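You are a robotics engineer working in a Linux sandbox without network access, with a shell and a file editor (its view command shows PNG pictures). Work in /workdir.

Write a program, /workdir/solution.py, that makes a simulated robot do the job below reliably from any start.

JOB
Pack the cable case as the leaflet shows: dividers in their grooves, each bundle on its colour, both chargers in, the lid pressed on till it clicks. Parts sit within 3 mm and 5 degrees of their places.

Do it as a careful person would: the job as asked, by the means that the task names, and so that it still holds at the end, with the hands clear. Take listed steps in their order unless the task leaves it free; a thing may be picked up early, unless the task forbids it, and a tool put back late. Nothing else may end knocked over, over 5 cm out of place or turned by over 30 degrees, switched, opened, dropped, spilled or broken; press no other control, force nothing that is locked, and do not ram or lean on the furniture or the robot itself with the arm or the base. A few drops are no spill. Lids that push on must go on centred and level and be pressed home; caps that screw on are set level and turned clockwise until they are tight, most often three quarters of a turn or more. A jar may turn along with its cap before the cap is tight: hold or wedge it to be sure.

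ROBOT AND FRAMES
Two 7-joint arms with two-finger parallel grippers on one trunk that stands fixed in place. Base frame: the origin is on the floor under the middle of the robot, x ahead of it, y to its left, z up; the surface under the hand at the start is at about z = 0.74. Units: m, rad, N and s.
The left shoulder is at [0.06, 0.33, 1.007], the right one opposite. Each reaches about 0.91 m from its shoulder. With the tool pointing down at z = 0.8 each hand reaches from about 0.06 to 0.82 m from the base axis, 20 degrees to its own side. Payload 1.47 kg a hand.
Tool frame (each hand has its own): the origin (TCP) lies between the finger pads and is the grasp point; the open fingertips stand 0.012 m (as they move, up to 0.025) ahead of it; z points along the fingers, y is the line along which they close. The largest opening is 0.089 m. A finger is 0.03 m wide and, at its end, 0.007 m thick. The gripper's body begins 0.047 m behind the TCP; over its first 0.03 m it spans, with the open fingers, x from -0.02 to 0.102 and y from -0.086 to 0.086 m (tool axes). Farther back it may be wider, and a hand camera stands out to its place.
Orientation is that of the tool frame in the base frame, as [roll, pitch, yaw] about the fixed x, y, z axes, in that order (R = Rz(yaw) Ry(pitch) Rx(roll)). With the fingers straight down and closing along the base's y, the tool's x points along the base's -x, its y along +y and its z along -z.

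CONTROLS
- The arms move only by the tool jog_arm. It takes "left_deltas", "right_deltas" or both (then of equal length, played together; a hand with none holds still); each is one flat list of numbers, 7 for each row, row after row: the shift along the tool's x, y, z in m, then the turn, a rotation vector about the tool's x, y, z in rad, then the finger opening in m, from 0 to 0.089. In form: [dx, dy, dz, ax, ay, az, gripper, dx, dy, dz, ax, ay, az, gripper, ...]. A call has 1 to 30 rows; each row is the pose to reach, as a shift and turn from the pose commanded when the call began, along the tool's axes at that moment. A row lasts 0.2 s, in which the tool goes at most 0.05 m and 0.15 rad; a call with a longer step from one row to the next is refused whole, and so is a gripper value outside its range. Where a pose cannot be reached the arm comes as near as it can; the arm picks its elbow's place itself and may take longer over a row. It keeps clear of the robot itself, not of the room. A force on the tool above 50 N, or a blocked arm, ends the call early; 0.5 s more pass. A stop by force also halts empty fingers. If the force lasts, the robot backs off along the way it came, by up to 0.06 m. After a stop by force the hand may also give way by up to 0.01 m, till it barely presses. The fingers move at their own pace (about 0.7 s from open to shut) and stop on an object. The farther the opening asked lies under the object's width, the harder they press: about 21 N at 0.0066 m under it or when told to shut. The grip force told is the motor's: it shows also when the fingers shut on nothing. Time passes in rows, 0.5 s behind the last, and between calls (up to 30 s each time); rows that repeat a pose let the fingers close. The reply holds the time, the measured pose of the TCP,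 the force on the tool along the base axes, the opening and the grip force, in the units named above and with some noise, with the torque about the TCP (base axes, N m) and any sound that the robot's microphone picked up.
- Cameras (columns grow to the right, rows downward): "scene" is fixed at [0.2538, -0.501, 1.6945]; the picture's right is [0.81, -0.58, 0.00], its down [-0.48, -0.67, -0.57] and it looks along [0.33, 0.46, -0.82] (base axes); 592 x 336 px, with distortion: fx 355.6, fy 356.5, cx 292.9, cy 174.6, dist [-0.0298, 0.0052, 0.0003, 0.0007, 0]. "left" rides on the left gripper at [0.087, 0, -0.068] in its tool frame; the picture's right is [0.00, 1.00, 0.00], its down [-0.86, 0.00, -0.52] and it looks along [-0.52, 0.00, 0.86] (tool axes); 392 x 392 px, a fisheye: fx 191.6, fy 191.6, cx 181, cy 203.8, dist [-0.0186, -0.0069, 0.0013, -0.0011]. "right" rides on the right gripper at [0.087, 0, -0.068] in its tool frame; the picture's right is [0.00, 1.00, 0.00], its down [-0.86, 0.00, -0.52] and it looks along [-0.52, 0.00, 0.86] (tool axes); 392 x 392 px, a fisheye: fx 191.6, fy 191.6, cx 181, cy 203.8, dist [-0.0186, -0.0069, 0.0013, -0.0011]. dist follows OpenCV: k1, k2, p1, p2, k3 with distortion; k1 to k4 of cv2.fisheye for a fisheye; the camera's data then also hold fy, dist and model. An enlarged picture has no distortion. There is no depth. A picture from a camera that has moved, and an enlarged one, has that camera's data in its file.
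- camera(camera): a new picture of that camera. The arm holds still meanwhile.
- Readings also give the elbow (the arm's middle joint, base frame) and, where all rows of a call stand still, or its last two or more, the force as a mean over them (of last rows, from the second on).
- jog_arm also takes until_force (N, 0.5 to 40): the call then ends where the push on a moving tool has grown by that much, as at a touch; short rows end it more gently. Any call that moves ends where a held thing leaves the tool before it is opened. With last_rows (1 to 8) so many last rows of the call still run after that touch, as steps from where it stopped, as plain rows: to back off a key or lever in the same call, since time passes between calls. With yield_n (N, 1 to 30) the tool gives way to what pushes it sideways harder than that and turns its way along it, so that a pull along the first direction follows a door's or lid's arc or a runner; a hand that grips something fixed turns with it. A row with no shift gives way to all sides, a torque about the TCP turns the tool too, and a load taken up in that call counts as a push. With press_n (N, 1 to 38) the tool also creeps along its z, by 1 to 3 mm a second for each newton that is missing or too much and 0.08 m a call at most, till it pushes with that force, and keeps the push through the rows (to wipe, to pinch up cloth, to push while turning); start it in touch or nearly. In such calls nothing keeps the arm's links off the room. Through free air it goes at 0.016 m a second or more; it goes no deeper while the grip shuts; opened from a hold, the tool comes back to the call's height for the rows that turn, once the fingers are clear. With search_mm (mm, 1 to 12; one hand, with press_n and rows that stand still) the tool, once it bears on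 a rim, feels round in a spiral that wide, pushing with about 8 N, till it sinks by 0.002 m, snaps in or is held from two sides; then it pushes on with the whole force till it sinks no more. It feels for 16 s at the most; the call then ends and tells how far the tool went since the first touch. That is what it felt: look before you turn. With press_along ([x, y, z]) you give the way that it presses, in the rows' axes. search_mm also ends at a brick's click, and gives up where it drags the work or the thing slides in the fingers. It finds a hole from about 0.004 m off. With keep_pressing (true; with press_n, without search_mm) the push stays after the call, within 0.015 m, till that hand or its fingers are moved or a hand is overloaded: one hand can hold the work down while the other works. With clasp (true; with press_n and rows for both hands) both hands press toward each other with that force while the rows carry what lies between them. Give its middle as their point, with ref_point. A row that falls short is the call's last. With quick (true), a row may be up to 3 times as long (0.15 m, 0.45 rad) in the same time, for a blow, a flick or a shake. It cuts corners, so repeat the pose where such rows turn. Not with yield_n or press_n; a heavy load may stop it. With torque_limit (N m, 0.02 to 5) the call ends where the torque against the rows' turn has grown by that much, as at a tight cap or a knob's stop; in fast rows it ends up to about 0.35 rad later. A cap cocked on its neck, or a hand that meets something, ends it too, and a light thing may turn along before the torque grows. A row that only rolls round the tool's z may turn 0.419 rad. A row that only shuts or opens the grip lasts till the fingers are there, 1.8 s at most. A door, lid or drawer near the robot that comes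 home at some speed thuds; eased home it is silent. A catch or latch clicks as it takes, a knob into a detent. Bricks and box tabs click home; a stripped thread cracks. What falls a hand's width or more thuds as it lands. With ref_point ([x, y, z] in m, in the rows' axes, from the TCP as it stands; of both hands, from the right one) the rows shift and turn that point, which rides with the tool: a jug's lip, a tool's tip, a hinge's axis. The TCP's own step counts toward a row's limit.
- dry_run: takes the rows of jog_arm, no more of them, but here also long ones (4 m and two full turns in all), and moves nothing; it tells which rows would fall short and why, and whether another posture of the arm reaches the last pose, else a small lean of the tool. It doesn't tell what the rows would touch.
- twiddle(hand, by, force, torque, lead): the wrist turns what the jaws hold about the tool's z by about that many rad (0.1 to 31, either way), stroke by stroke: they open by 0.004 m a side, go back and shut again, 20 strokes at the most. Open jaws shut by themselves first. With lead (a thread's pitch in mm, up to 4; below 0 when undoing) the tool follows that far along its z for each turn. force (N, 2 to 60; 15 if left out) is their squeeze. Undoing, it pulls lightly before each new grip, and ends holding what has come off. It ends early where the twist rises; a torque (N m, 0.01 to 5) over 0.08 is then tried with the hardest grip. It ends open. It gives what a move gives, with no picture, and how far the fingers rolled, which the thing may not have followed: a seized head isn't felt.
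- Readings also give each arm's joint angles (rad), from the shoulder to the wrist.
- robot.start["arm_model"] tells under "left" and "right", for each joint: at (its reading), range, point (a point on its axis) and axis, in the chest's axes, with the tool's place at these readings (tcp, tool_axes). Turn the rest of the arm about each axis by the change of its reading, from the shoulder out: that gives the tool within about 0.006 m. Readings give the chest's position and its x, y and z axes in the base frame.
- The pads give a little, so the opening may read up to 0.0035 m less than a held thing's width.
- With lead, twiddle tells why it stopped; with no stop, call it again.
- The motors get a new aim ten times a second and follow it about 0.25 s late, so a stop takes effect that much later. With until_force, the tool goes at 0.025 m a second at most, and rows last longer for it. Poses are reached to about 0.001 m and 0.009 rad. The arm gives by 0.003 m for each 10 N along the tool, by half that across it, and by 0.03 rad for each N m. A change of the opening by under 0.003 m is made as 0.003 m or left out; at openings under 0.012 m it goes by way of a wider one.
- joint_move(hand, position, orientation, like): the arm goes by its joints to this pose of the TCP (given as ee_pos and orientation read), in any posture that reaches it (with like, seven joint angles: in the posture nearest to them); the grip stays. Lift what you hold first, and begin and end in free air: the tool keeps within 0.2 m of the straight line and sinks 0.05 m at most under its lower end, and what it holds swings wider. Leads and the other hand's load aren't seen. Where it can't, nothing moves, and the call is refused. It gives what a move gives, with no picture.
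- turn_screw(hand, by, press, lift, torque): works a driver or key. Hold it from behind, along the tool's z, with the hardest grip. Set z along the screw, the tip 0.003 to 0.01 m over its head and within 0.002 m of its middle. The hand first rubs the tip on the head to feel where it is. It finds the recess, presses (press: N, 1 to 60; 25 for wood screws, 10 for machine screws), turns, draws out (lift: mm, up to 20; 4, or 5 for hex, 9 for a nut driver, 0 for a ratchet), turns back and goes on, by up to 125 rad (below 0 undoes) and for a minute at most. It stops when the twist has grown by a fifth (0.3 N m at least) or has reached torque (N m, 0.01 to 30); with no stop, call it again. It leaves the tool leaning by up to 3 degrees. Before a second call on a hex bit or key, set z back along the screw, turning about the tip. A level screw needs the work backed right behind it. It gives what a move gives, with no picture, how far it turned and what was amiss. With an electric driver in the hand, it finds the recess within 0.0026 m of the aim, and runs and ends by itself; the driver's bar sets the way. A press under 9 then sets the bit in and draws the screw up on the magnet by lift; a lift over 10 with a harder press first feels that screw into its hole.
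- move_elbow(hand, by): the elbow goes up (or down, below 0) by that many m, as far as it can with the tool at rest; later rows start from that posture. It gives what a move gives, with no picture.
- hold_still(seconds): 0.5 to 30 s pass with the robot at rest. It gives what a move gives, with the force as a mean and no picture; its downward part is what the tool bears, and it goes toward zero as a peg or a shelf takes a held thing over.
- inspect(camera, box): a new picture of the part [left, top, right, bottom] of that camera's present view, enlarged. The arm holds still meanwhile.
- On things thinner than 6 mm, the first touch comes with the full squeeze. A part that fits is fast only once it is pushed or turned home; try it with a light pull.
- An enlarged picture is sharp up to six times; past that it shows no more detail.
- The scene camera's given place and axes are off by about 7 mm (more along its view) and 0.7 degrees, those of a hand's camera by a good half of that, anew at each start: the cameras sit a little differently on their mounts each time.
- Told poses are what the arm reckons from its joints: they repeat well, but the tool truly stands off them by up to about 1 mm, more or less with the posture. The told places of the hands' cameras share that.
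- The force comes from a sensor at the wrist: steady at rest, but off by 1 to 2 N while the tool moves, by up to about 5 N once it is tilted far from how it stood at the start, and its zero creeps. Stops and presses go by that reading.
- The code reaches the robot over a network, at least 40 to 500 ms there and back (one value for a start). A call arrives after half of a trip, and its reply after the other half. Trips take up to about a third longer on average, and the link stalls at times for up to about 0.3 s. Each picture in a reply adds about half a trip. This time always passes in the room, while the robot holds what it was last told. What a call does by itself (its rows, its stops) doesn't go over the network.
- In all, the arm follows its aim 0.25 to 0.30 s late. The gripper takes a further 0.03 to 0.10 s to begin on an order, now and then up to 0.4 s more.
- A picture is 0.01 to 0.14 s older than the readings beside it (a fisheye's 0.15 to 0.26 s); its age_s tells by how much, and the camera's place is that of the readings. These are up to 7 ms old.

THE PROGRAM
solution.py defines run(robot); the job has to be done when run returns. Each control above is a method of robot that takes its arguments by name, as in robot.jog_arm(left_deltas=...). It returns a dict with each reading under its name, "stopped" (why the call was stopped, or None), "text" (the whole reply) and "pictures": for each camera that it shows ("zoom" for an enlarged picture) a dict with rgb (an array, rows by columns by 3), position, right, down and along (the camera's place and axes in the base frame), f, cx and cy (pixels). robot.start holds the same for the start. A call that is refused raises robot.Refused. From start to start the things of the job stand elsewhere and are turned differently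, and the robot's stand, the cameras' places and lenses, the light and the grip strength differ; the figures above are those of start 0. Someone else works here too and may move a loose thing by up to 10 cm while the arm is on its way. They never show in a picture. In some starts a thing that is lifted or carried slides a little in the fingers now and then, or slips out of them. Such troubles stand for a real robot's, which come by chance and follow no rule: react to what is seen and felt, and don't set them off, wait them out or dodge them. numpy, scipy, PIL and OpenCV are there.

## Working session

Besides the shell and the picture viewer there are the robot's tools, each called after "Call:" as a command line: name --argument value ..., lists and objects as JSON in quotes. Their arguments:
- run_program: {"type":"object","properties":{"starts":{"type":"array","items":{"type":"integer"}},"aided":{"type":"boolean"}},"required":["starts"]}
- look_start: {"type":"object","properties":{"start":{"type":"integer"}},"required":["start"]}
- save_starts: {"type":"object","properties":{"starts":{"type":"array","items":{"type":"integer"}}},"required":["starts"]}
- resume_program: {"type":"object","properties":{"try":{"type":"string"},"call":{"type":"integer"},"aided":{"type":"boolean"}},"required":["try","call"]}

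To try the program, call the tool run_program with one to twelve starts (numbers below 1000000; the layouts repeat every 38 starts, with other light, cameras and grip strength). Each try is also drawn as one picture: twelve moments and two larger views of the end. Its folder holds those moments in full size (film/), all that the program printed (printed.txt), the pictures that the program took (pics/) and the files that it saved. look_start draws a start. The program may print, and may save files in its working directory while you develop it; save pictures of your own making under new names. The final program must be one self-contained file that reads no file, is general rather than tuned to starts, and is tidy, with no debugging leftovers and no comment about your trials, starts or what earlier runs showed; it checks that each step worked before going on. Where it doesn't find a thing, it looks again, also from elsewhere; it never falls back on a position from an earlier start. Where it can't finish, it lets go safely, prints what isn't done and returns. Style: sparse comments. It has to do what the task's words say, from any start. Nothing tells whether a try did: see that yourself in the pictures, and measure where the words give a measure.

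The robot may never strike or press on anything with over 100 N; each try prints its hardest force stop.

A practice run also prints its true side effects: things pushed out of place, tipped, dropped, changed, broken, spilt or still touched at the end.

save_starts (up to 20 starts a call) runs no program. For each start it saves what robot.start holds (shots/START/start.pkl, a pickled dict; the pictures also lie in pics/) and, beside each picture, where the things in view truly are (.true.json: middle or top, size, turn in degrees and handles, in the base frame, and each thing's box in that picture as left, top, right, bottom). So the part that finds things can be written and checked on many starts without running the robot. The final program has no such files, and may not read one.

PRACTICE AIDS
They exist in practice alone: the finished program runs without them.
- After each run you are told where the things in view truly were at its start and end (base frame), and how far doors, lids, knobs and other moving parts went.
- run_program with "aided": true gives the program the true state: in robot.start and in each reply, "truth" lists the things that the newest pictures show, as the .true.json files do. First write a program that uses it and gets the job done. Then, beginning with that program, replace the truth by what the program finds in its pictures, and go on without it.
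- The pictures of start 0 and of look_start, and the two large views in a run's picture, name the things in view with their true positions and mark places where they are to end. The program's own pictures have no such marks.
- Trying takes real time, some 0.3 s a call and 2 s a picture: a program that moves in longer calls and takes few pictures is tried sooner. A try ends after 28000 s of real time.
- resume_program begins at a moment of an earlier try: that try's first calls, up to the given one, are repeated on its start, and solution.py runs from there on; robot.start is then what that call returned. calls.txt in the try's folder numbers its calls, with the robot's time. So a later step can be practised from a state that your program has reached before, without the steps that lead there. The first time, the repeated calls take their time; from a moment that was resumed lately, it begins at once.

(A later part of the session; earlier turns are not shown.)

Call:
run_program --starts '[146,147,148,149,150,151,152,153,154,155,156,157]'

```text
start 146: the program ran to its end; ended at 1042 s after 677 calls; force stops 0; side effects: none; picture: runs/065_start146/film.png
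truly, at the start (base frame, m): case divider middle [0.51, -0.34, 0.766], turned -90.0 degrees; case divider middle [0.546, -0.34, 0.766], turned -90.0 degrees; case divider middle [0.582, -0.34, 0.766], turned -90.0 degrees; case divider middle [0.618, -0.34, 0.766], turned -90.0 degrees; cable bundle middle [0.716, 0.221, 0.761], turned 3.0 degrees; cable bundle middle [0.69, 0.33, 0.757], turned -106.0 degrees; cable bundle middle [0.548, 0.311, 0.758], turned -53.0 degrees; cable bundle middle [0.518, 0.152, 0.761], turned 13.0 degrees; cable bundle middle [0.716, 0.152, 0.761], turned 0.0 degrees; travel charger middle [0.445, -0.333, 0.756], turned 2.0 degrees; travel charger middle [0.69, -0.375, 0.759], turned 143.0 degrees; case lid middle [0.718, -0.06, 0.762], turned -90.0 degrees; orange t-shirt middle [0.537, -0.585, 0.767], its own corners (two of the hem, then the upper outer ends) [[0.528, -0.624, 0.746], [0.546, -0.638, 0.745], [0.628, -0.592, 0.746], [0.458, -0.681, 0.745]], the middle of its top edge [0.488, -0.581, 0.745], 25% lying open; cable case middle [0.544, -0.06, 0.766], turned -90.0 degrees; laundry basket middle [0.55, -0.592, 0.76], turned -90.0 degrees; green work board middle [0.628, -0.06, 0.75], turned -90.0 degrees
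truly, at the end (base frame, m): case divider middle [0.55, 0.043, 0.767], turned 180.0 degrees; case divider middle [0.551, -0.004, 0.767], turned 180.0 degrees; case divider middle [0.551, -0.049, 0.767], turned 180.0 degrees; case divider middle [0.551, -0.096, 0.767], turned 180.0 degrees; cable bundle middle [0.55, 0.066, 0.765], turned -1.0 degrees; cable bundle middle [0.551, 0.021, 0.765], turned 1.0 degrees; cable bundle middle [0.55, -0.026, 0.765], turned 1.0 degrees; cable bundle middle [0.55, -0.072, 0.765], turned 0.0 degrees; cable bundle middle [0.55, -0.118, 0.765], turned -2.0 degrees; travel charger middle [0.582, -0.177, 0.763], turned 91.0 degrees; travel charger middle [0.52, -0.176, 0.763], turned -90.0 degrees; case lid middle [0.551, -0.06, 0.791], turned -90.0 degrees; orange t-shirt middle [0.537, -0.585, 0.767], its own corners (two of the hem, then the upper outer ends) [[0.528, -0.624, 0.746], [0.546, -0.638, 0.745], [0.628, -0.592, 0.746], [0.458, -0.681, 0.745]], the middle of its top edge [0.488, -0.581, 0.745], 25% lying open; cable case middle [0.551, -0.06, 0.766], turned -90.0 degrees; laundry basket middle [0.55, -0.592, 0.76], turned -90.0 degrees

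start 147: the program ran to its end; ended at 982 s after 703 calls; force stops 0; side effects: none; picture: runs/065_start147/film.png
truly, at the start (base frame, m): case divider middle [0.561, -0.34, 0.766], turned -90.0 degrees; case divider middle [0.597, -0.34, 0.766], turned -90.0 degrees; case divider middle [0.633, -0.34, 0.766], turned -90.0 degrees; case divider middle [0.669, -0.34, 0.766], turned -90.0 degrees; cable bundle middle [0.765, 0.221, 0.761], turned 3.0 degrees; cable bundle middle [0.711, 0.288, 0.761], turned 163.0 degrees; cable bundle middle [0.565, 0.298, 0.76], turned -50.0 degrees; cable bundle middle [0.629, 0.16, 0.761], turned -23.0 degrees; cable bundle middle [0.765, 0.152, 0.761], turned 0.0 degrees; travel charger middle [0.741, -0.32, 0.759], turned -166.0 degrees; travel charger middle [0.766, -0.385, 0.759], turned -85.0 degrees; case lid middle [0.768, -0.06, 0.762], turned -90.0 degrees; cable case middle [0.595, -0.06, 0.766], turned -90.0 degrees; orange t-shirt middle [0.587, -0.585, 0.767], its own corners (two of the hem, then the upper outer ends) [[0.578, -0.624, 0.746], [0.596, -0.638, 0.745], [0.678, -0.592, 0.746], [0.508, -0.681, 0.745]], the middle of its top edge [0.539, -0.581, 0.745], 25% lying open; laundry basket middle [0.6, -0.592, 0.76], turned -90.0 degrees; green work board middle [0.678, -0.06, 0.75], turned -90.0 degrees
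truly, at the end (base frame, m): case divider middle [0.605, 0.042, 0.767], turned 180.0 degrees; case divider middle [0.605, -0.004, 0.767], turned 180.0 degrees; case divider middle [0.605, -0.096, 0.767], turned 180.0 degrees; case divider middle [0.605, -0.05, 0.767], turned 180.0 degrees; cable bundle middle [0.605, 0.066, 0.765], turned -2.0 degrees; cable bundle middle [0.605, 0.02, 0.765], turned -1.0 degrees; cable bundle middle [0.604, -0.027, 0.765], turned 2.0 degrees; cable bundle middle [0.605, -0.072, 0.765], turned 1.0 degrees; cable bundle middle [0.605, -0.119, 0.765], turned -1.0 degrees; travel charger middle [0.574, -0.177, 0.763], turned -90.0 degrees; travel charger middle [0.636, -0.177, 0.763], turned 90.0 degrees; case lid middle [0.605, -0.061, 0.791], turned -90.0 degrees; orange t-shirt middle [0.587, -0.585, 0.767], its own corners (two of the hem, then the upper outer ends) [[0.578, -0.624, 0.746], [0.596, -0.638, 0.745], [0.678, -0.592, 0.746], [0.508, -0.681, 0.745]], the middle of its top edge [0.539, -0.581, 0.745], 25% lying open; cable case middle [0.605, -0.061, 0.766], turned -90.0 degrees; laundry basket middle [0.6, -0.592, 0.76], turned -90.0 degrees
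fit_lid: the right arm stopped in row 6 (right hand): the held thing left the tool; the commanded pose is now the measured one

start 148: the program ran to its end; ended at 1147 s after 688 calls; force stops 0; side effects: none; picture: runs/065_start148/film.png
truly, at the start (base frame, m): case divider middle [0.51, -0.19, 0.766], turned -90.0 degrees; case divider middle [0.546, -0.19, 0.766], turned -90.0 degrees; case divider middle [0.582, -0.19, 0.766], turned -90.0 degrees; case divider middle [0.618, -0.19, 0.766], turned -90.0 degrees; cable bundle middle [0.716, 0.371, 0.761], turned 3.0 degrees; cable bundle middle [0.74, 0.466, 0.758], turned -118.0 degrees; cable bundle middle [0.538, 0.443, 0.761], turned 67.0 degrees; cable bundle middle [0.538, 0.296, 0.761], turned 172.0 degrees; cable bundle middle [0.716, 0.302, 0.761], turned 0.0 degrees; travel charger middle [0.77, -0.141, 0.759], turned 47.0 degrees; travel charger middle [0.673, -0.223, 0.759], turned 176.0 degrees; case lid middle [0.718, 0.09, 0.762], turned -90.0 degrees; cable case middle [0.545, 0.09, 0.766], turned -90.0 degrees; orange t-shirt middle [0.537, -0.435, 0.767], its own corners (two of the hem, then the upper outer ends) [[0.528, -0.474, 0.746], [0.546, -0.488, 0.745], [0.628, -0.442, 0.746], [0.458, -0.531, 0.745]], the middle of its top edge [0.488, -0.431, 0.745], 25% lying open; laundry basket middle [0.55, -0.442, 0.76], turned -90.0 degrees; green work board middle [0.628, 0.09, 0.75], turned -90.0 degrees
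truly, at the end (base frame, m): case divider middle [0.549, 0.191, 0.767], turned 179.0 degrees; case divider middle [0.548, 0.1, 0.767], turned 179.0 degrees; case divider middle [0.549, 0.146, 0.767], turned 179.0 degrees; case divider middle [0.547, 0.053, 0.767], turned 179.0 degrees; cable bundle middle [0.55, 0.214, 0.765], turned -2.0 degrees; cable bundle middle [0.547, 0.169, 0.765], turned -1.0 degrees; cable bundle middle [0.549, 0.122, 0.765], turned 2.0 degrees; cable bundle middle [0.547, 0.077, 0.765], turned 0.0 degrees; cable bundle middle [0.547, 0.031, 0.765], turned -2.0 degrees; travel charger middle [0.579, -0.028, 0.763], turned 89.0 degrees; travel charger middle [0.517, -0.027, 0.763], turned -90.0 degrees; case lid middle [0.548, 0.089, 0.791], turned -91.0 degrees; orange t-shirt middle [0.537, -0.435, 0.767], its own corners (two of the hem, then the upper outer ends) [[0.528, -0.474, 0.746], [0.546, -0.488, 0.745], [0.628, -0.442, 0.746], [0.458, -0.531, 0.745]], the middle of its top edge [0.488, -0.431, 0.745], 25% lying open; laundry basket middle [0.55, -0.442, 0.76], turned -90.0 degrees; cable case middle [0.548, 0.089, 0.766], turned -91.0 degrees
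lay_bundle: the left arm fell short

start 149: the program ran to its end; ended at 941 s after 658 calls; force stops 0; side effects: none; picture: runs/065_start149/film.png
truly, at the start (base frame, m): case divider middle [0.51, -0.09, 0.766], turned -90.0 degrees; case divider middle [0.546, -0.09, 0.766], turned -90.0 degrees; case divider middle [0.582, -0.09, 0.766], turned -90.0 degrees; case divider middle [0.618, -0.09, 0.766], turned -90.0 degrees; cable bundle middle [0.716, 0.471, 0.761], turned 3.0 degrees; cable bundle middle [0.654, 0.564, 0.758], turned -38.0 degrees; cable bundle middle [0.519, 0.575, 0.757], turned -149.0 degrees; cable bundle middle [0.563, 0.389, 0.761], turned -6.0 degrees; cable bundle middle [0.716, 0.402, 0.761], turned 0.0 degrees; travel charger middle [0.758, -0.063, 0.759], turned 37.0 degrees; travel charger middle [0.684, -0.145, 0.759], turned 134.0 degrees; case lid middle [0.718, 0.19, 0.762], turned -90.0 degrees; cable case middle [0.545, 0.19, 0.766], turned -90.0 degrees; green work board middle [0.628, 0.19, 0.75], turned -90.0 degrees; orange t-shirt middle [0.537, -0.335, 0.767], its own corners (two of the hem, then the upper outer ends) [[0.528, -0.374, 0.746], [0.546, -0.388, 0.745], [0.628, -0.342, 0.746], [0.458, -0.431, 0.745]], the middle of its top edge [0.489, -0.331, 0.745], 25% lying open; laundry basket middle [0.55, -0.342, 0.76], turned -90.0 degrees
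truly, at the end (base frame, m): case divider middle [0.554, 0.288, 0.767], turned 179.0 degrees; case divider middle [0.554, 0.242, 0.767], turned 179.0 degrees; case divider middle [0.553, 0.15, 0.767], turned 179.0 degrees; case divider middle [0.554, 0.196, 0.767], turned -1.0 degrees; cable bundle middle [0.555, 0.311, 0.765], turned -1.0 degrees; cable bundle middle [0.554, 0.264, 0.765], turned 0.0 degrees; cable bundle middle [0.553, 0.219, 0.765], turned 0.0 degrees; cable bundle middle [0.554, 0.173, 0.765], turned 0.0 degrees; cable bundle middle [0.552, 0.128, 0.765], turned -2.0 degrees; travel charger middle [0.523, 0.069, 0.763], turned -91.0 degrees; travel charger middle [0.583, 0.068, 0.763], turned 90.0 degrees; case lid middle [0.553, 0.185, 0.791], turned -91.0 degrees; orange t-shirt middle [0.537, -0.335, 0.767], its own corners (two of the hem, then the upper outer ends) [[0.528, -0.374, 0.746], [0.546, -0.388, 0.745], [0.628, -0.342, 0.746], [0.458, -0.431, 0.745]], the middle of its top edge [0.489, -0.331, 0.745], 25% lying open; laundry basket middle [0.55, -0.342, 0.76], turned -90.0 degrees; cable case middle [0.553, 0.185, 0.766], turned -91.0 degrees; green work board middle [0.628, 0.19, 0.75], turned -90.0 degrees

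start 150: the program ran to its end; ended at 1042 s after 576 calls; force stops 0; side effects: none; picture: runs/065_start150/film.png
truly, at the start (base frame, m): case divider middle [0.51, -0.24, 0.766], turned -90.0 degrees; case divider middle [0.546, -0.24, 0.766], turned -90.0 degrees; case divider middle [0.582, -0.24, 0.766], turned -90.0 degrees; case divider middle [0.618, -0.24, 0.766], turned -90.0 degrees; cable bundle middle [0.716, 0.321, 0.761], turned 3.0 degrees; cable bundle middle [0.705, 0.39, 0.761], turned -2.0 degrees; cable bundle middle [0.497, 0.423, 0.757], turned -81.0 degrees; cable bundle middle [0.536, 0.276, 0.761], turned -150.0 degrees; cable bundle middle [0.716, 0.252, 0.761], turned 0.0 degrees; travel charger middle [0.729, -0.184, 0.759], turned 146.0 degrees; travel charger middle [0.675, -0.274, 0.759], turned -60.0 degrees; case lid middle [0.718, 0.04, 0.762], turned -90.0 degrees; cable case middle [0.545, 0.04, 0.766], turned -90.0 degrees; green work board middle [0.628, 0.04, 0.75], turned -90.0 degrees; orange t-shirt middle [0.537, -0.485, 0.767], its own corners (two of the hem, then the upper outer ends) [[0.528, -0.524, 0.746], [0.546, -0.538, 0.745], [0.628, -0.492, 0.746], [0.458, -0.581, 0.745]], the middle of its top edge [0.488, -0.481, 0.745], 25% lying open; laundry basket middle [0.55, -0.492, 0.76], turned -90.0 degrees
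truly, at the end (base frame, m): case divider middle [0.548, 0.143, 0.767], turned 180.0 degrees; case divider middle [0.547, 0.097, 0.767], turned 180.0 degrees; case divider middle [0.547, 0.05, 0.767], turned 180.0 degrees; case divider middle [0.547, 0.005, 0.767], turned 180.0 degrees; cable bundle middle [0.548, 0.167, 0.765], turned -2.0 degrees; cable bundle middle [0.547, 0.12, 0.765], turned 1.0 degrees; cable bundle middle [0.547, 0.074, 0.765], turned 2.0 degrees; cable bundle middle [0.547, 0.028, 0.765], turned 0.0 degrees; cable bundle middle [0.547, -0.018, 0.765], turned -2.0 degrees; travel charger middle [0.516, -0.077, 0.763], turned -90.0 degrees; travel charger middle [0.579, -0.077, 0.763], turned 90.0 degrees; case lid middle [0.547, 0.039, 0.791], turned -90.0 degrees; orange t-shirt middle [0.537, -0.485, 0.767], its own corners (two of the hem, then the upper outer ends) [[0.528, -0.524, 0.746], [0.546, -0.538, 0.745], [0.628, -0.492, 0.746], [0.458, -0.581, 0.745]], the middle of its top edge [0.488, -0.481, 0.745], 25% lying open; laundry basket middle [0.55, -0.492, 0.76], turned -90.0 degrees; cable case middle [0.547, 0.039, 0.766], turned -90.0 degrees

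start 151: the program ran to its end; ended at 1187 s after 730 calls; force stops 0; side effects: none; picture: runs/065_start151/film.png
truly, at the start (base frame, m): case divider middle [0.56, -0.29, 0.766], turned -90.0 degrees; case divider middle [0.596, -0.29, 0.766], turned -90.0 degrees; case divider middle [0.632, -0.29, 0.766], turned -90.0 degrees; case divider middle [0.668, -0.29, 0.766], turned -90.0 degrees; cable bundle middle [0.766, 0.271, 0.761], turned 3.0 degrees; cable bundle middle [0.755, 0.34, 0.761], turned -2.0 degrees; cable bundle middle [0.629, 0.335, 0.761], turned -119.0 degrees; cable bundle middle [0.611, 0.225, 0.761], turned -5.0 degrees; cable bundle middle [0.766, 0.202, 0.761], turned 0.0 degrees; travel charger middle [0.782, -0.227, 0.759], turned -102.0 degrees; travel charger middle [0.787, -0.327, 0.759], turned 38.0 degrees; case lid middle [0.768, -0.01, 0.762], turned -90.0 degrees; cable case middle [0.594, -0.01, 0.766], turned -90.0 degrees
truly, at the end (base frame, m): case divider middle [0.6, 0.09, 0.767], turned -180.0 degrees; case divider middle [0.601, 0.044, 0.767], turned -180.0 degrees; case divider middle [0.601, -0.002, 0.767], turned -180.0 degrees; case divider middle [0.602, -0.048, 0.767], turned -180.0 degrees; cable bundle middle [0.6, 0.114, 0.765], turned 0.0 degrees; cable bundle middle [0.601, 0.067, 0.765], turned 1.0 degrees; cable bundle middle [0.6, 0.022, 0.765], turned 3.0 degrees; cable bundle middle [0.601, -0.024, 0.765], turned 0.0 degrees; cable bundle middle [0.601, -0.072, 0.765], turned 1.0 degrees; travel charger middle [0.572, -0.129, 0.763], turned -89.0 degrees; travel charger middle [0.634, -0.129, 0.763], turned 90.0 degrees; case lid middle [0.601, -0.013, 0.791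], turned -90.0 degrees; orange t-shirt middle [0.587, -0.535, 0.767], its own corners (two of the hem, then the upper outer ends) [[0.578, -0.574, 0.746], [0.596, -0.588, 0.745], [0.678, -0.542, 0.746], [0.508, -0.631, 0.745]], the middle of its top edge [0.538, -0.531, 0.745], 25% lying open; laundry basket middle [0.6, -0.542, 0.76], turned -90.0 degrees
set_divider: the right arm stopped in row 14 (right hand): the held thing left the tool; the commanded pose is now the measured one
set_divider: the right arm stopped in row 6 (right hand): the held thing left the tool; the commanded pose is now the measured one
set_divider: the right arm stopped in row 4 (right hand): the held thing left the tool; the commanded pose is now the measured one

start 152: the program ran to its end; ended at 826 s after 593 calls; force stops 0; side effects: none; picture: runs/065_start152/film.png
truly, at the start (base frame, m): case divider middle [0.511, -0.29, 0.766], turned -90.0 degrees; case divider middle [0.547, -0.29, 0.766], turned -90.0 degrees; case divider middle [0.583, -0.29, 0.766], turned -90.0 degrees; case divider middle [0.619, -0.29, 0.766], turned -90.0 degrees; cable bundle middle [0.765, 0.31, 0.761], turned -71.0 degrees; cable bundle middle [0.498, 0.37, 0.761], turned -177.0 degrees; cable bundle middle [0.653, 0.344, 0.761], turned 30.0 degrees; cable bundle middle [0.543, 0.261, 0.761], turned 106.0 degrees; cable bundle middle [0.715, 0.202, 0.761], turned 0.0 degrees; travel charger middle [0.458, -0.335, 0.759], turned 158.0 degrees; travel charger middle [0.75, -0.345, 0.759], turned 24.0 degrees; case lid middle [0.718, -0.01, 0.762], turned -90.0 degrees; cable case middle [0.545, -0.01, 0.766], turned -90.0 degrees; orange t-shirt middle [0.537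, -0.535, 0.767], its own corners (two of the hem, then the upper outer ends) [[0.528, -0.574, 0.746], [0.546, -0.588, 0.745], [0.628, -0.542, 0.746], [0.458, -0.631, 0.745]], the middle of its top edge [0.489, -0.531, 0.745], 25% lying open; green work board middle [0.628, -0.01, 0.75], turned -90.0 degrees; laundry basket middle [0.55, -0.542, 0.76], turned -90.0 degrees
truly, at the end (base frame, m): case divider middle [0.552, 0.092, 0.767], turned 180.0 degrees; case divider middle [0.552, 0.046, 0.767], turned 180.0 degrees; case divider middle [0.552, 0.0, 0.767], turned 180.0 degrees; case divider middle [0.552, -0.046, 0.767], turned 180.0 degrees; cable bundle middle [0.553, 0.116, 0.765], turned -1.0 degrees; cable bundle middle [0.552, 0.069, 0.765], turned 1.0 degrees; cable bundle middle [0.551, 0.022, 0.765], turned 2.0 degrees; cable bundle middle [0.552, -0.023, 0.765], turned 0.0 degrees; cable bundle middle [0.551, -0.067, 0.765], turned -1.0 degrees; travel charger middle [0.583, -0.128, 0.763], turned 90.0 degrees; travel charger middle [0.521, -0.127, 0.763], turned -90.0 degrees; case lid middle [0.552, -0.011, 0.791], turned -90.0 degrees; orange t-shirt middle [0.537, -0.535, 0.767], its own corners (two of the hem, then the upper outer ends) [[0.528, -0.574, 0.746], [0.546, -0.588, 0.745], [0.628, -0.542, 0.746], [0.458, -0.631, 0.745]], the middle of its top edge [0.489, -0.531, 0.745], 25% lying open; laundry basket middle [0.55, -0.542, 0.76], turned -90.0 degrees; cable case middle [0.552, -0.011, 0.766], turned -90.0 degrees

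start 153: the program ran to its end; ended at 836 s after 572 calls; force stops 0; side effects: none; picture: runs/065_start153/film.png
truly, at the start (base frame, m): case divider middle [0.51, -0.24, 0.766], turned -90.0 degrees; case divider middle [0.546, -0.24, 0.766], turned -90.0 degrees; case divider middle [0.582, -0.24, 0.766], turned -90.0 degrees; case divider middle [0.618, -0.24, 0.766], turned -90.0 degrees; cable bundle middle [0.716, 0.321, 0.761], turned 3.0 degrees; cable bundle middle [0.731, 0.42, 0.758], turned 74.0 degrees; cable bundle middle [0.556, 0.384, 0.761], turned 23.0 degrees; cable bundle middle [0.532, 0.23, 0.761], turned 178.0 degrees; cable bundle middle [0.716, 0.252, 0.761], turned 0.0 degrees; travel charger middle [0.723, -0.17, 0.759], turned 80.0 degrees; travel charger middle [0.736, -0.299, 0.759], turned -65.0 degrees; case lid middle [0.718, 0.04, 0.762], turned -90.0 degrees; cable case middle [0.545, 0.04, 0.766], turned -90.0 degrees; green work board middle [0.628, 0.04, 0.75], turned -90.0 degrees; orange t-shirt middle [0.537, -0.485, 0.767], its own corners (two of the hem, then the upper outer ends) [[0.528, -0.524, 0.746], [0.546, -0.538, 0.745], [0.628, -0.492, 0.746], [0.458, -0.581, 0.745]], the middle of its top edge [0.488, -0.481, 0.745], 25% lying open
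truly, at the end (base frame, m): case divider middle [0.549, 0.141, 0.767], turned 179.0 degrees; case divider middle [0.549, 0.094, 0.767], turned 179.0 degrees; case divider middle [0.549, 0.048, 0.767], turned 179.0 degrees; case divider middle [0.548, 0.003, 0.767], turned 179.0 degrees; cable bundle middle [0.549, 0.164, 0.765], turned -2.0 degrees; cable bundle middle [0.549, 0.117, 0.765], turned 1.0 degrees; cable bundle middle [0.548, 0.072, 0.765], turned 2.0 degrees; cable bundle middle [0.549, 0.026, 0.765], turned 0.0 degrees; cable bundle middle [0.548, -0.019, 0.765], turned -1.0 degrees; travel charger middle [0.517, -0.078, 0.763], turned -90.0 degrees; travel charger middle [0.579, -0.079, 0.763], turned 90.0 degrees; case lid middle [0.548, 0.038, 0.791], turned -91.0 degrees; orange t-shirt middle [0.537, -0.485, 0.767], its own corners (two of the hem, then the upper outer ends) [[0.528, -0.524, 0.746], [0.546, -0.538, 0.745], [0.628, -0.492, 0.746], [0.458, -0.581, 0.745]], the middle of its top edge [0.488, -0.481, 0.745], 25% lying open; laundry basket middle [0.55, -0.492, 0.76], turned -90.0 degrees; cable case middle [0.548, 0.038, 0.766], turned -91.0 degrees

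start 154: the program ran to its end; ended at 1530 s after 911 calls; force stops 0; side effects: none; picture: runs/065_start154/film.png
truly, at the start (base frame, m): case divider middle [0.51, -0.29, 0.766], turned -90.0 degrees; case divider middle [0.546, -0.29, 0.766], turned -90.0 degrees; case divider middle [0.582, -0.29, 0.766], turned -90.0 degrees; case divider middle [0.618, -0.29, 0.766], turned -90.0 degrees; cable bundle middle [0.716, 0.271, 0.761], turned 3.0 degrees; cable bundle middle [0.753, 0.368, 0.758], turned -107.0 degrees; cable bundle middle [0.487, 0.371, 0.758], turned -85.0 degrees; cable bundle middle [0.561, 0.225, 0.761], turned -5.0 degrees; cable bundle middle [0.736, 0.181, 0.761], turned 0.0 degrees; travel charger middle [0.693, -0.217, 0.759], turned 40.0 degrees; travel charger middle [0.766, -0.321, 0.759], turned 167.0 degrees; case lid middle [0.718, -0.01, 0.762], turned -90.0 degrees; cable case middle [0.544, -0.01, 0.766], turned -90.0 degrees; green work board middle [0.628, -0.01, 0.75], turned -90.0 degrees; orange t-shirt middle [0.537, -0.535, 0.767], its own corners (two of the hem, then the upper outer ends) [[0.528, -0.574, 0.746], [0.546, -0.588, 0.745], [0.628, -0.542, 0.746], [0.458, -0.631, 0.745]], the middle of its top edge [0.488, -0.531, 0.745], 25% lying open
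truly, at the end (base frame, m): case divider middle [0.557, 0.175, 0.767], turned -172.0 degrees; case divider middle [0.545, 0.266, 0.767], turned 8.0 degrees; case divider middle [0.552, 0.22, 0.767], turned 8.0 degrees; case divider middle [0.563, 0.13, 0.767], turned -172.0 degrees; cable bundle middle [0.542, 0.289, 0.765], turned 6.0 degrees; cable bundle middle [0.548, 0.243, 0.765], turned 7.0 degrees; cable bundle middle [0.553, 0.198, 0.765], turned 9.0 degrees; cable bundle middle [0.56, 0.153, 0.765], turned 8.0 degrees; cable bundle middle [0.567, 0.108, 0.765], turned 7.0 degrees; travel charger middle [0.544, 0.045, 0.763], turned -82.0 degrees; travel charger middle [0.606, 0.053, 0.763], turned 98.0 degrees; case lid middle [0.559, 0.164, 0.791], turned -82.0 degrees; cable case middle [0.559, 0.164, 0.766], turned -82.0 degrees; orange t-shirt middle [0.537, -0.535, 0.767], its own corners (two of the hem, then the upper outer ends) [[0.528, -0.574, 0.746], [0.546, -0.588, 0.745], [0.628, -0.542, 0.746], [0.458, -0.631, 0.745]], the middle of its top edge [0.488, -0.531, 0.745], 25% lying open; laundry basket middle [0.55, -0.542, 0.76], turned -90.0 degrees
set_divider: the case is out of reach
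lay_bundle: the fingers met something
lay_bundle: the grip read 0.0000 m
lay_bundle: the grip read 0.0000 m

start 155: the program ran to its end; ended at 873 s after 623 calls; force stops 0; side effects: none; picture: runs/065_start155/film.png
truly, at the start (base frame, m): case divider middle [0.51, -0.34, 0.766], turned -90.0 degrees; case divider middle [0.546, -0.34, 0.766], turned -90.0 degrees; case divider middle [0.582, -0.34, 0.766], turned -90.0 degrees; case divider middle [0.618, -0.34, 0.766], turned -90.0 degrees; cable bundle middle [0.716, 0.221, 0.761], turned 3.0 degrees; cable bundle middle [0.705, 0.29, 0.761], turned -2.0 degrees; cable bundle middle [0.601, 0.319, 0.757], turned 73.0 degrees; cable bundle middle [0.523, 0.162, 0.761], turned 151.0 degrees; cable bundle middle [0.684, 0.152, 0.761], turned -4.0 degrees; travel charger middle [0.668, -0.272, 0.759], turned -103.0 degrees; travel charger middle [0.688, -0.403, 0.759], turned -94.0 degrees; case lid middle [0.718, -0.06, 0.762], turned -90.0 degrees; cable case middle [0.544, -0.06, 0.766], turned -90.0 degrees; orange t-shirt middle [0.537, -0.585, 0.767], its own corners (two of the hem, then the upper outer ends) [[0.528, -0.624, 0.746], [0.546, -0.638, 0.745], [0.628, -0.592, 0.746], [0.458, -0.681, 0.745]], the middle of its top edge [0.488, -0.581, 0.745], 25% lying open; laundry basket middle [0.55, -0.592, 0.76], turned -90.0 degrees; green work board middle [0.628, -0.06, 0.75], turned -90.0 degrees
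truly, at the end (base frame, m): case divider middle [0.555, 0.042, 0.767], turned 179.0 degrees; case divider middle [0.555, -0.004, 0.767], turned 179.0 degrees; case divider middle [0.554, -0.096, 0.767], turned 179.0 degrees; case divider middle [0.553, -0.05, 0.767], turned 179.0 degrees; cable bundle middle [0.556, 0.066, 0.765], turned -2.0 degrees; cable bundle middle [0.555, 0.018, 0.765], turned 0.0 degrees; cable bundle middle [0.554, -0.028, 0.765], turned 1.0 degrees; cable bundle middle [0.554, -0.072, 0.765], turned 0.0 degrees; cable bundle middle [0.553, -0.118, 0.765], turned -2.0 degrees; travel charger middle [0.521, -0.177, 0.763], turned -91.0 degrees; travel charger middle [0.584, -0.177, 0.763], turned 89.0 degrees; case lid middle [0.554, -0.061, 0.791], turned -91.0 degrees; orange t-shirt middle [0.537, -0.585, 0.767], its own corners (two of the hem, then the upper outer ends) [[0.528, -0.624, 0.746], [0.546, -0.638, 0.745], [0.628, -0.592, 0.746], [0.458, -0.681, 0.745]], the middle of its top edge [0.488, -0.581, 0.745], 25% lying open; cable case middle [0.554, -0.061, 0.766], turned -91.0 degrees; laundry basket middle [0.55, -0.592, 0.76], turned -90.0 degrees
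fit_lid: it is no longer where it was

start 156: the program ran to its end; ended at 903 s after 629 calls; force stops 0; side effects: none; picture: runs/065_start156/film.png
truly, at the start (base frame, m): case divider middle [0.51, -0.24, 0.766], turned -90.0 degrees; case divider middle [0.546, -0.24, 0.766], turned -90.0 degrees; case divider middle [0.582, -0.24, 0.766], turned -90.0 degrees; case divider middle [0.618, -0.24, 0.766], turned -90.0 degrees; cable bundle middle [0.716, 0.321, 0.761], turned 3.0 degrees; cable bundle middle [0.764, 0.421, 0.758], turned -79.0 degrees; cable bundle middle [0.592, 0.418, 0.757], turned -140.0 degrees; cable bundle middle [0.585, 0.254, 0.761], turned 162.0 degrees; cable bundle middle [0.716, 0.252, 0.761], turned 0.0 degrees; travel charger middle [0.678, -0.214, 0.759], turned -83.0 degrees; travel charger middle [0.668, -0.288, 0.759], turned 113.0 degrees; case lid middle [0.718, 0.04, 0.762], turned -90.0 degrees; cable case middle [0.545, 0.04, 0.766], turned -90.0 degrees; green work board middle [0.628, 0.04, 0.75], turned -90.0 degrees; orange t-shirt middle [0.537, -0.485, 0.767], its own corners (two of the hem, then the upper outer ends) [[0.528, -0.524, 0.746], [0.546, -0.538, 0.745], [0.628, -0.492, 0.746], [0.458, -0.581, 0.745]], the middle of its top edge [0.488, -0.481, 0.745], 25% lying open
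truly, at the end (base frame, m): case divider middle [0.551, 0.144, 0.767], turned 179.0 degrees; case divider middle [0.55, 0.098, 0.767], turned 179.0 degrees; case divider middle [0.55, 0.052, 0.767], turned 179.0 degrees; case divider middle [0.549, 0.006, 0.767], turned 179.0 degrees; cable bundle middle [0.552, 0.167, 0.765], turned -2.0 degrees; cable bundle middle [0.551, 0.121, 0.765], turned 0.0 degrees; cable bundle middle [0.55, 0.075, 0.765], turned 1.0 degrees; cable bundle middle [0.548, 0.029, 0.765], turned 0.0 degrees; cable bundle middle [0.548, -0.016, 0.765], turned -1.0 degrees; travel charger middle [0.516, -0.074, 0.763], turned -91.0 degrees; travel charger middle [0.579, -0.076, 0.763], turned 89.0 degrees; case lid middle [0.549, 0.041, 0.791], turned -91.0 degrees; orange t-shirt middle [0.537, -0.485, 0.767], its own corners (two of the hem, then the upper outer ends) [[0.528, -0.524, 0.746], [0.546, -0.538, 0.745], [0.628, -0.492, 0.746], [0.458, -0.581, 0.745]], the middle of its top edge [0.488, -0.481, 0.745], 25% lying open; laundry basket middle [0.55, -0.492, 0.76], turned -90.0 degrees; cable case middle [0.549, 0.041, 0.766], turned -91.0 degrees

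start 157: the program ran to its end; ended at 873 s after 578 calls; force stops 0; side effects: none; picture: runs/065_start157/film.png
truly, at the start (base frame, m): case divider middle [0.51, -0.29, 0.766], turned -90.0 degrees; case divider middle [0.546, -0.29, 0.766], turned -90.0 degrees; case divider middle [0.582, -0.29, 0.766], turned -90.0 degrees; case divider middle [0.618, -0.29, 0.766], turned -90.0 degrees; cable bundle middle [0.716, 0.271, 0.761], turned 3.0 degrees; cable bundle middle [0.691, 0.384, 0.753], turned -5.0 degrees; cable bundle middle [0.567, 0.34, 0.761], turned 125.0 degrees; cable bundle middle [0.561, 0.225, 0.761], turned -5.0 degrees; cable bundle middle [0.716, 0.202, 0.761], turned 0.0 degrees; travel charger middle [0.7, -0.231, 0.759], turned 83.0 degrees; travel charger middle [0.715, -0.335, 0.759], turned -85.0 degrees; case lid middle [0.718, -0.01, 0.762], turned -90.0 degrees; cable case middle [0.544, -0.01, 0.766], turned -90.0 degrees; green work board middle [0.628, -0.01, 0.75], turned -90.0 degrees; orange t-shirt middle [0.537, -0.535, 0.767], its own corners (two of the hem, then the upper outer ends) [[0.528, -0.574, 0.746], [0.546, -0.588, 0.745], [0.628, -0.542, 0.746], [0.458, -0.631, 0.745]], the middle of its top edge [0.488, -0.531, 0.745], 25% lying open; laundry basket middle [0.55, -0.542, 0.76], turned -90.0 degrees
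truly, at the end (base frame, m): case divider middle [0.55, 0.093, 0.767], turned 180.0 degrees; case divider middle [0.549, 0.047, 0.767], turned 180.0 degrees; case divider middle [0.549, -0.045, 0.767], turned 180.0 degrees; case divider middle [0.55, 0.0, 0.767], turned 180.0 degrees; cable bundle middle [0.55, 0.116, 0.765], turned -1.0 degrees; cable bundle middle [0.55, 0.069, 0.765], turned 0.0 degrees; cable bundle middle [0.549, 0.024, 0.765], turned 2.0 degrees; cable bundle middle [0.55, -0.022, 0.765], turned 0.0 degrees; cable bundle middle [0.55, -0.068, 0.765], turned -2.0 degrees; travel charger middle [0.52, -0.126, 0.763], turned -90.0 degrees; travel charger middle [0.581, -0.127, 0.763], turned 90.0 degrees; case lid middle [0.549, -0.011, 0.791], turned -90.0 degrees; orange t-shirt middle [0.537, -0.535, 0.767], its own corners (two of the hem, then the upper outer ends) [[0.528, -0.574, 0.746], [0.546, -0.588, 0.745], [0.628, -0.542, 0.746], [0.458, -0.631, 0.745]], the middle of its top edge [0.488, -0.531, 0.745], 25% lying open; laundry basket middle [0.55, -0.542, 0.76], turned -90.0 degrees; cable case middle [0.549, -0.011, 0.766], turned -90.0 degrees
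set_divider: the right arm stopped in row 7 (right hand): the held thing left the tool; the commanded pose is now the measured one
```

```bash
cd /workdir; cmp solution.py /tmp/sol_065.py && echo same; ls runs | tail -15; ls runs/065_start154; cat runs/065_start154/printed.txt | head -80; cat /tmp/chk.py
```

```text
same
063_start144
063_start145
064_start138
065_start146
065_start147
065_start148
065_start149
065_start150
065_start151
065_start152
065_start153
065_start154
065_start155
065_start156
065_start157
calls.txt
film
film.png
pics
printed.txt
solution.py
set_divider: the case is out of reach
lay_bundle: the fingers met something
lay_bundle: the grip read 0.0000 m
lay_bundle: the grip read 0.0000 m
import numpy as np,sys
def check(name, case, div, bun, cha):
    """mm positions; case yaw from the line through the dividers, bundles and chargers"""
    G=-35.1+46*np.arange(4); Ln=-57.9+46*np.arange(5)
    div=np.array(sorted(div,key=lambda p:p[1]),float); cha=np.array(sorted(cha),float); bun=np.array(bun[::-1],float)
    A=np.array([(0,0)]*2+[(0,g) for g in G]+[(-31,-116.3),(31,-116.3)]); B=np.vstack([case,case,div,cha])
    a=A-A.mean(0); b=B-B.mean(0); t=np.arctan2((a[:,0]*b[:,1]-a[:,1]*b[:,0]).sum(),(a*b).sum()); R=np.array([[np.cos(t),-np.sin(t)],[np.sin(t),np.cos(t)]])
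    o=np.mean(B[:6]-A[:6]@R.T,0); f=lambda P:(P-o)@R
    e=f(bun[:,:2])-np.c_[0*Ln,Ln]; c=f(cha)-A[6:]; d=f(div)-A[2:6]
    print(name,'yaw %.1f'%np.degrees(t),'bundles',' '.join('(%.1f,%.1f,%.0f°)'%(*x,y-np.degrees(t)) for x,y in zip(e,bun[:,2])),'| worst bundle %.1f charger %.1f divider %.1f'%tuple(np.linalg.norm(v,axis=1).max() for v in (e,c,d)))
```

View /workdir/runs/065_start154/film.png

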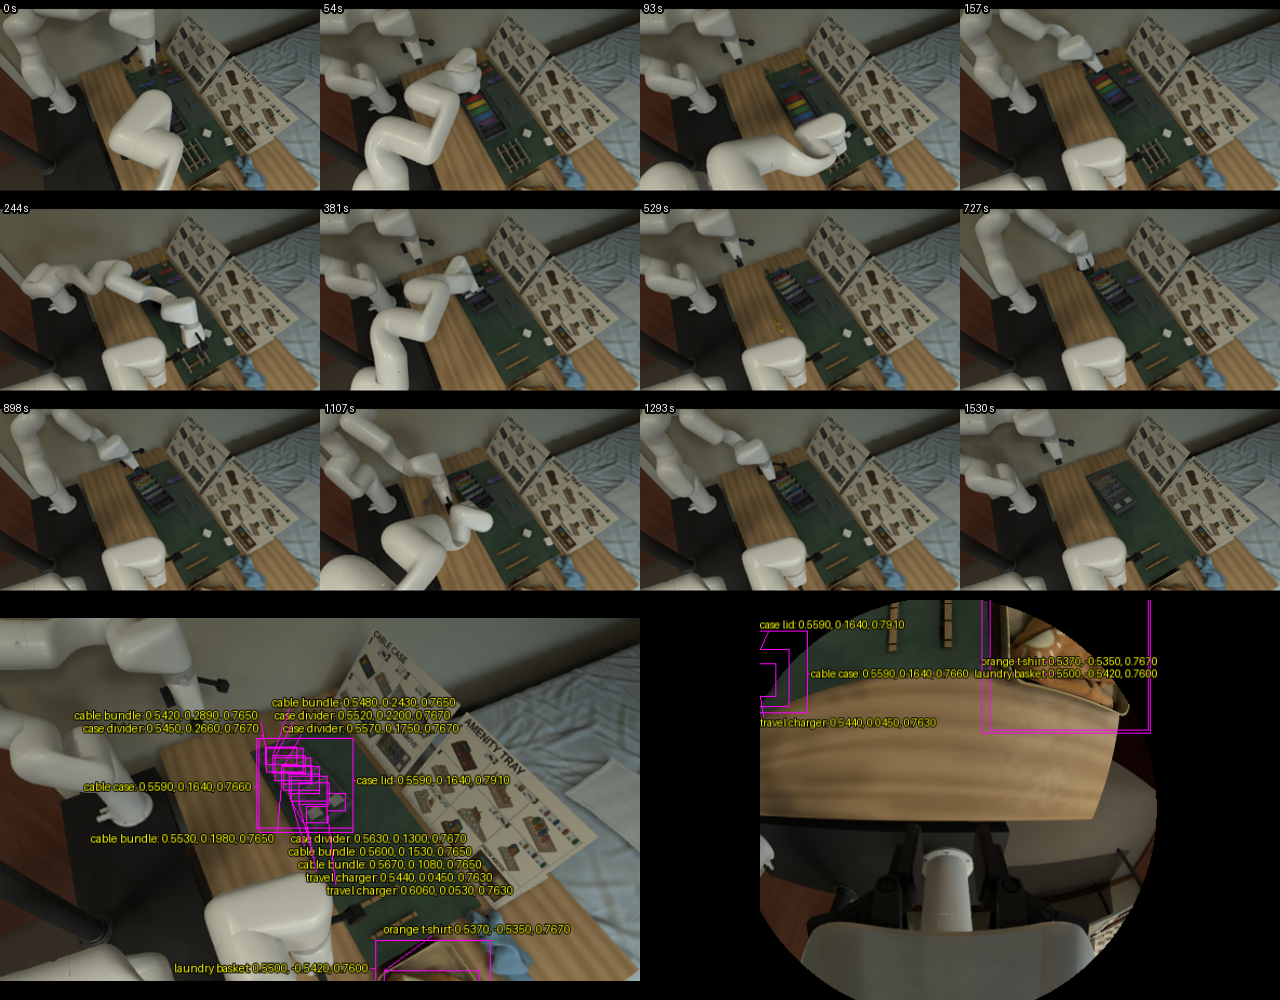

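```bash
cd /workdir; cat dev/replay.py; awk '{print}' runs/065_start154/calls.txt | cut -c1-190 | sed -n 1,130p; ls runs/065_start154/pics | head -120 | tr '\n' ' '; ls runs/065_start154/film
```

```text
exec(open('/workdir/dev/load.py').read())
class Replay:
    def __init__(s,d):
        s.d=glob.glob(f'/workdir/runs/{d}*')[0]; s.names=sorted(os.path.basename(f)[:-4] for f in glob.glob(s.d+'/pics/*.png'))
        s.cal={}
        cache=s.d+'/cal.pkl'
        if os.path.exists(cache): s.cal=pickle.load(open(cache,'rb')); return
        for h in('left','right'):
            ns=[n for n in s.names if n.endswith(h)][1:7]
            vs=[s.raw(n,NOMINAL,1.0) for n in ns]
            pose=first(spot_case(v,TABLE+0.008) for v in vs[2:3]); pose=slide_to_edges(vs[2],pose,case_outline(),14*MM,0.07,2*MM)
            pose,m,share=fit(vs,pose,case_outline(),(10*MM,10*MM,0.6*MM,0.001,0.001,0.03),np.geomspace(13,0.9,14)*MM,(5*MM,)*3+(0.008,)*3)
            s.cal[h]=(NOMINAL@m,white_balance(vs,pose),pose)
        pickle.dump(s.cal,open(cache,'wb'))
    def name(s,n): return next(x for x in s.names if int(x[:3])==n)
    def raw(s,n,mount,gains):
        j=json.load(open(f'{s.d}/pics/{n}.json')); j['rgb']=np.array(Image.open(f'{s.d}/pics/{n}.png').convert('RGB'))
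        cam=frame(j['position'],[j[a] for a in('right','down','along')]); return View(j,cam@inv(NOMINAL),0.0,mount,gains)
    def side(s,n):
        return [x[4:] for x in s.names if int(x[:3])<=n and x[4:] in('left','right')][-1]
    def view(s,n):
        m,g,_=s.cal[s.side(n)]; return s.raw(s.name(n),m,g)
    def case(s,n):
        g=s.cal[s.side(n)][2]
        return fit_case(s.view(n),g,case_outline(range(4),patches=False),16*MM)
    def triples(s):
        N=[(int(x[:3]),x[4:]) for x in s.names]
        return [(a[0],b[0],c[0]) for a,b,c in zip(N,N[1:],N[2:]) if a[1]!='zoom' and b[1]==c[1]=='zoom' and b[0]==a[0]+1 and c[0]-b[0] in(2,3)]
    def lane(s,t,colour=None):
        case=s.case(t[0]); vs=[s.view(n) for n in t[1:]]
        if case is None: return None,None,None,vs
        if colour is None:
            v=vs[0]; mid=np.array(v.rgb.shape[1::-1])/2
            colour=int(np.argmin([norm(v.project(apply(case,(0,y,0.02)))-mid) for y in LANES]))
        return colour,case,bundle_in_lane(vs,case@shift(0,LANES[colour],FLOOR),colour),vs
def told(e):
    if e is None: return 'None'
    m=apply(e,(0,0,0.015))/MM; return 'x %.1f y %.1f yaw %.1f roll %.1f'%(m[0],m[1],yaw_of(e)/DEG,roll_of(e)/DEG)
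def call_of(R,n):
    cams=[int(l.split()[0]) for l in open(R.d+'/calls.txt') if l.split()[-1] in('camera','inspect')]
    return cams[[int(x[:3]) for x in R.names if not x.startswith('000')].index(n)]
def state(R,n,path='/workdir/dev/state.py'):
    case=R.case(n); o=R.cal['right'][2]
    with open(path,'w') as f:
        f.write(f"CAL = {({h:[np.array(a).tolist() for a in R.cal[h]] for h in R.cal})!r}\nCASE = {case.tolist()!r}\n")
        f.write('''def restore(job, R):
    for a in job.arms:
        m, g, p = map(np.array, CAL[a.side]); a.mount, a.gains, a.height = m, g, p[2, 3]
    job.origin, job.case = np.array(CAL['right'][2]), np.array(CASE)
    job.outline, job.cross_walls = case_outline(range(4), patches=False), np.r_[CROSS_WALLS, GROOVES]
class Recorder(Recorder): pass
_init = Recorder.__mro__[1].__init__
def _start(s, robot):
    _init(s, robot); st = dict(robot.start); pics = dict(st.get('pictures', {}))
    for h in ('left', 'right'):
        r = robot.camera(camera=h); pics[h] = r['pictures'][h]; st.update({k: v for k, v in r.items() if k != 'pictures'})
    s.start = s.last = {**st, 'pictures': pics}
Recorder.__mro__[1].__init__ = _start
''')
1 3.8 s joint_move
2 7.5 s joint_move
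3 10.4 s joint_move
4 12.2 s jog_arm
5 12.5 s camera
6 15.8 s joint_move
7 17.0 s jog_arm
8 17.3 s camera
9 20.8 s joint_move
10 22.0 s jog_arm
11 22.3 s camera
12 25.7 s joint_move
13 26.9 s jog_arm
14 27.2 s camera
15 30.5 s joint_move
16 31.7 s jog_arm
17 32.0 s camera
18 34.2 s joint_move
19 35.6 s jog_arm
20 38.2 s jog_arm
21 42.0 s jog_arm
22 42.3 s camera
23 44.1 s jog_arm
24 46.0 s jog_arm
25 48.3 s joint_move
26 49.6 s jog_arm
27 51.9 s joint_move
28 53.8 s jog_arm
29 54.0 s camera
30 57.4 s joint_move
31 58.7 s jog_arm
32 59.0 s camera
33 62.4 s joint_move
34 63.6 s jog_arm
35 63.9 s camera
36 67.3 s joint_move
37 68.5 s jog_arm
38 68.8 s camera
39 72.1 s joint_move
40 73.3 s jog_arm
41 73.7 s camera
42 76.3 s joint_move
43 77.8 s jog_arm
44 80.4 s jog_arm
45 84.1 s jog_arm
46 84.4 s camera
47 86.2 s jog_arm
48 87.9 s jog_arm
49 90.7 s joint_move
50 92.7 s jog_arm
51 93.0 s camera
52 96.4 s joint_move
53 97.8 s jog_arm
54 98.1 s inspect
55 99.5 s jog_arm
56 103.7 s jog_arm
57 104.9 s jog_arm
58 107.2 s jog_arm
59 108.4 s jog_arm
60 113.5 s jog_arm
61 114.7 s jog_arm
62 115.9 s jog_arm
63 116.2 s camera
64 118.3 s jog_arm
65 118.6 s camera
66 124.4 s jog_arm
67 125.6 s jog_arm
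68 127.0 s jog_arm
69 128.9 s jog_arm
70 130.1 s jog_arm
71 132.2 s jog_arm
72 133.2 s jog_arm
73 134.4 s jog_arm
74 135.7 s jog_arm
75 138.7 s joint_move
76 140.0 s jog_arm
77 142.1 s joint_move
78 143.3 s jog_arm
79 143.6 s camera
80 146.7 s joint_move
81 148.7 s jog_arm
82 151.6 s jog_arm
83 154.4 s jog_arm
84 156.2 s jog_arm
85 157.5 s jog_arm
86 159.3 s joint_move
87 160.5 s jog_arm
88 160.8 s camera
89 162.8 s joint_move
90 164.0 s jog_arm
91 165.9 s joint_move
92 167.3 s jog_arm
93 167.6 s camera
94 169.9 s joint_move
95 171.2 s jog_arm
96 174.3 s joint_move
97 175.7 s jog_arm
98 176.0 s inspect
99 177.4 s jog_arm
100 181.6 s jog_arm
101 183.1 s jog_arm
102 185.3 s jog_arm
103 186.5 s jog_arm
104 191.5 s jog_arm
105 194.4 s jog_arm
106 195.6 s jog_arm
107 195.9 s camera
108 196.5 s inspect
109 198.2 s jog_arm
110 200.7 s jog_arm
111 201.7 s jog_arm
112 203.5 s jog_arm
113 206.2 s jog_arm
114 208.2 s jog_arm
115 210.0 s jog_arm
116 212.0 s jog_arm
117 213.3 s jog_arm
118 216.1 s jog_arm
119 218.7 s jog_arm
120 220.5 s jog_arm
121 221.7 s jog_arm
122 224.1 s joint_move
123 225.3 s jog_arm
124 227.2 s joint_move
125 228.4 s jog_arm
126 228.7 s camera
127 231.1 s joint_move
128 232.3 s jog_arm
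129 235.7 s joint_move
130 237.1 s jog_arm
000_left.json 000_left.png 000_right.json 000_right.png 000_scene.json 000_scene.png 006_left.json 006_left.png 010_left.json 010_left.png 014_left.json 014_left.png 017_left.json 017_left.png 021_left.json 021_left.png 028_left.json 028_left.png 037_right.json 037_right.png 040_right.json 040_right.png 044_right.json 044_right.png 048_right.json 048_right.png 052_right.json 052_right.png 058_right.json 058_right.png 065_right.json 065_right.png 069_zoom.json 069_zoom.png 080_right.json 080_right.png 082_right.json 082_right.png 099_left.json 099_left.png 110_left.json 110_left.png 116_right.json 116_right.png 122_zoom.json 122_zoom.png 133_left.json 133_left.png 134_zoom.json 134_zoom.png 154_right.json 154_right.png 160_zoom.json 160_zoom.png 170_left.json 170_left.png 171_zoom.json 171_zoom.png 194_right.json 194_right.png 197_zoom.json 197_zoom.png 207_right.json 207_right.png 208_zoom.json 208_zoom.png 226_right.json 226_right.png 229_zoom.json 229_zoom.png 239_right.json 239_right.png 240_zoom.json 240_zoom.png 260_left.json 260_left.png 263_zoom.json 263_zoom.png 267_zoom.json 267_zoom.png 271_zoom.json 271_zoom.png 280_zoom.json 280_zoom.png 283_left.json 283_left.png 295_left.json 295_left.png 296_zoom.json 296_zoom.png 298_zoom.json 298_zoom.png 302_left.json 302_left.png 305_zoom.json 305_zoom.png 310_zoom.json 310_zoom.png 316_right.json 316_right.png 321_zoom.json 321_zoom.png 340_zoom.json 340_zoom.png 344_zoom.json 344_zoom.png 348_right.json 348_right.png 351_zoom.json 351_zoom.png 367_zoom.json 367_zoom.png 371_zoom.json 371_zoom.png 378_zoom.json 378_zoom.png 387_zoom.json 387_zoom.png 390_left.json 390_left.png 00_0s.png
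01_54s.png
02_93s.png
03_157s.png
04_244s.png
05_381s.png
06_529s.png
07_727s.png
08_898s.png
09_1107s.png
10_1293s.png
11_1530s.png
```

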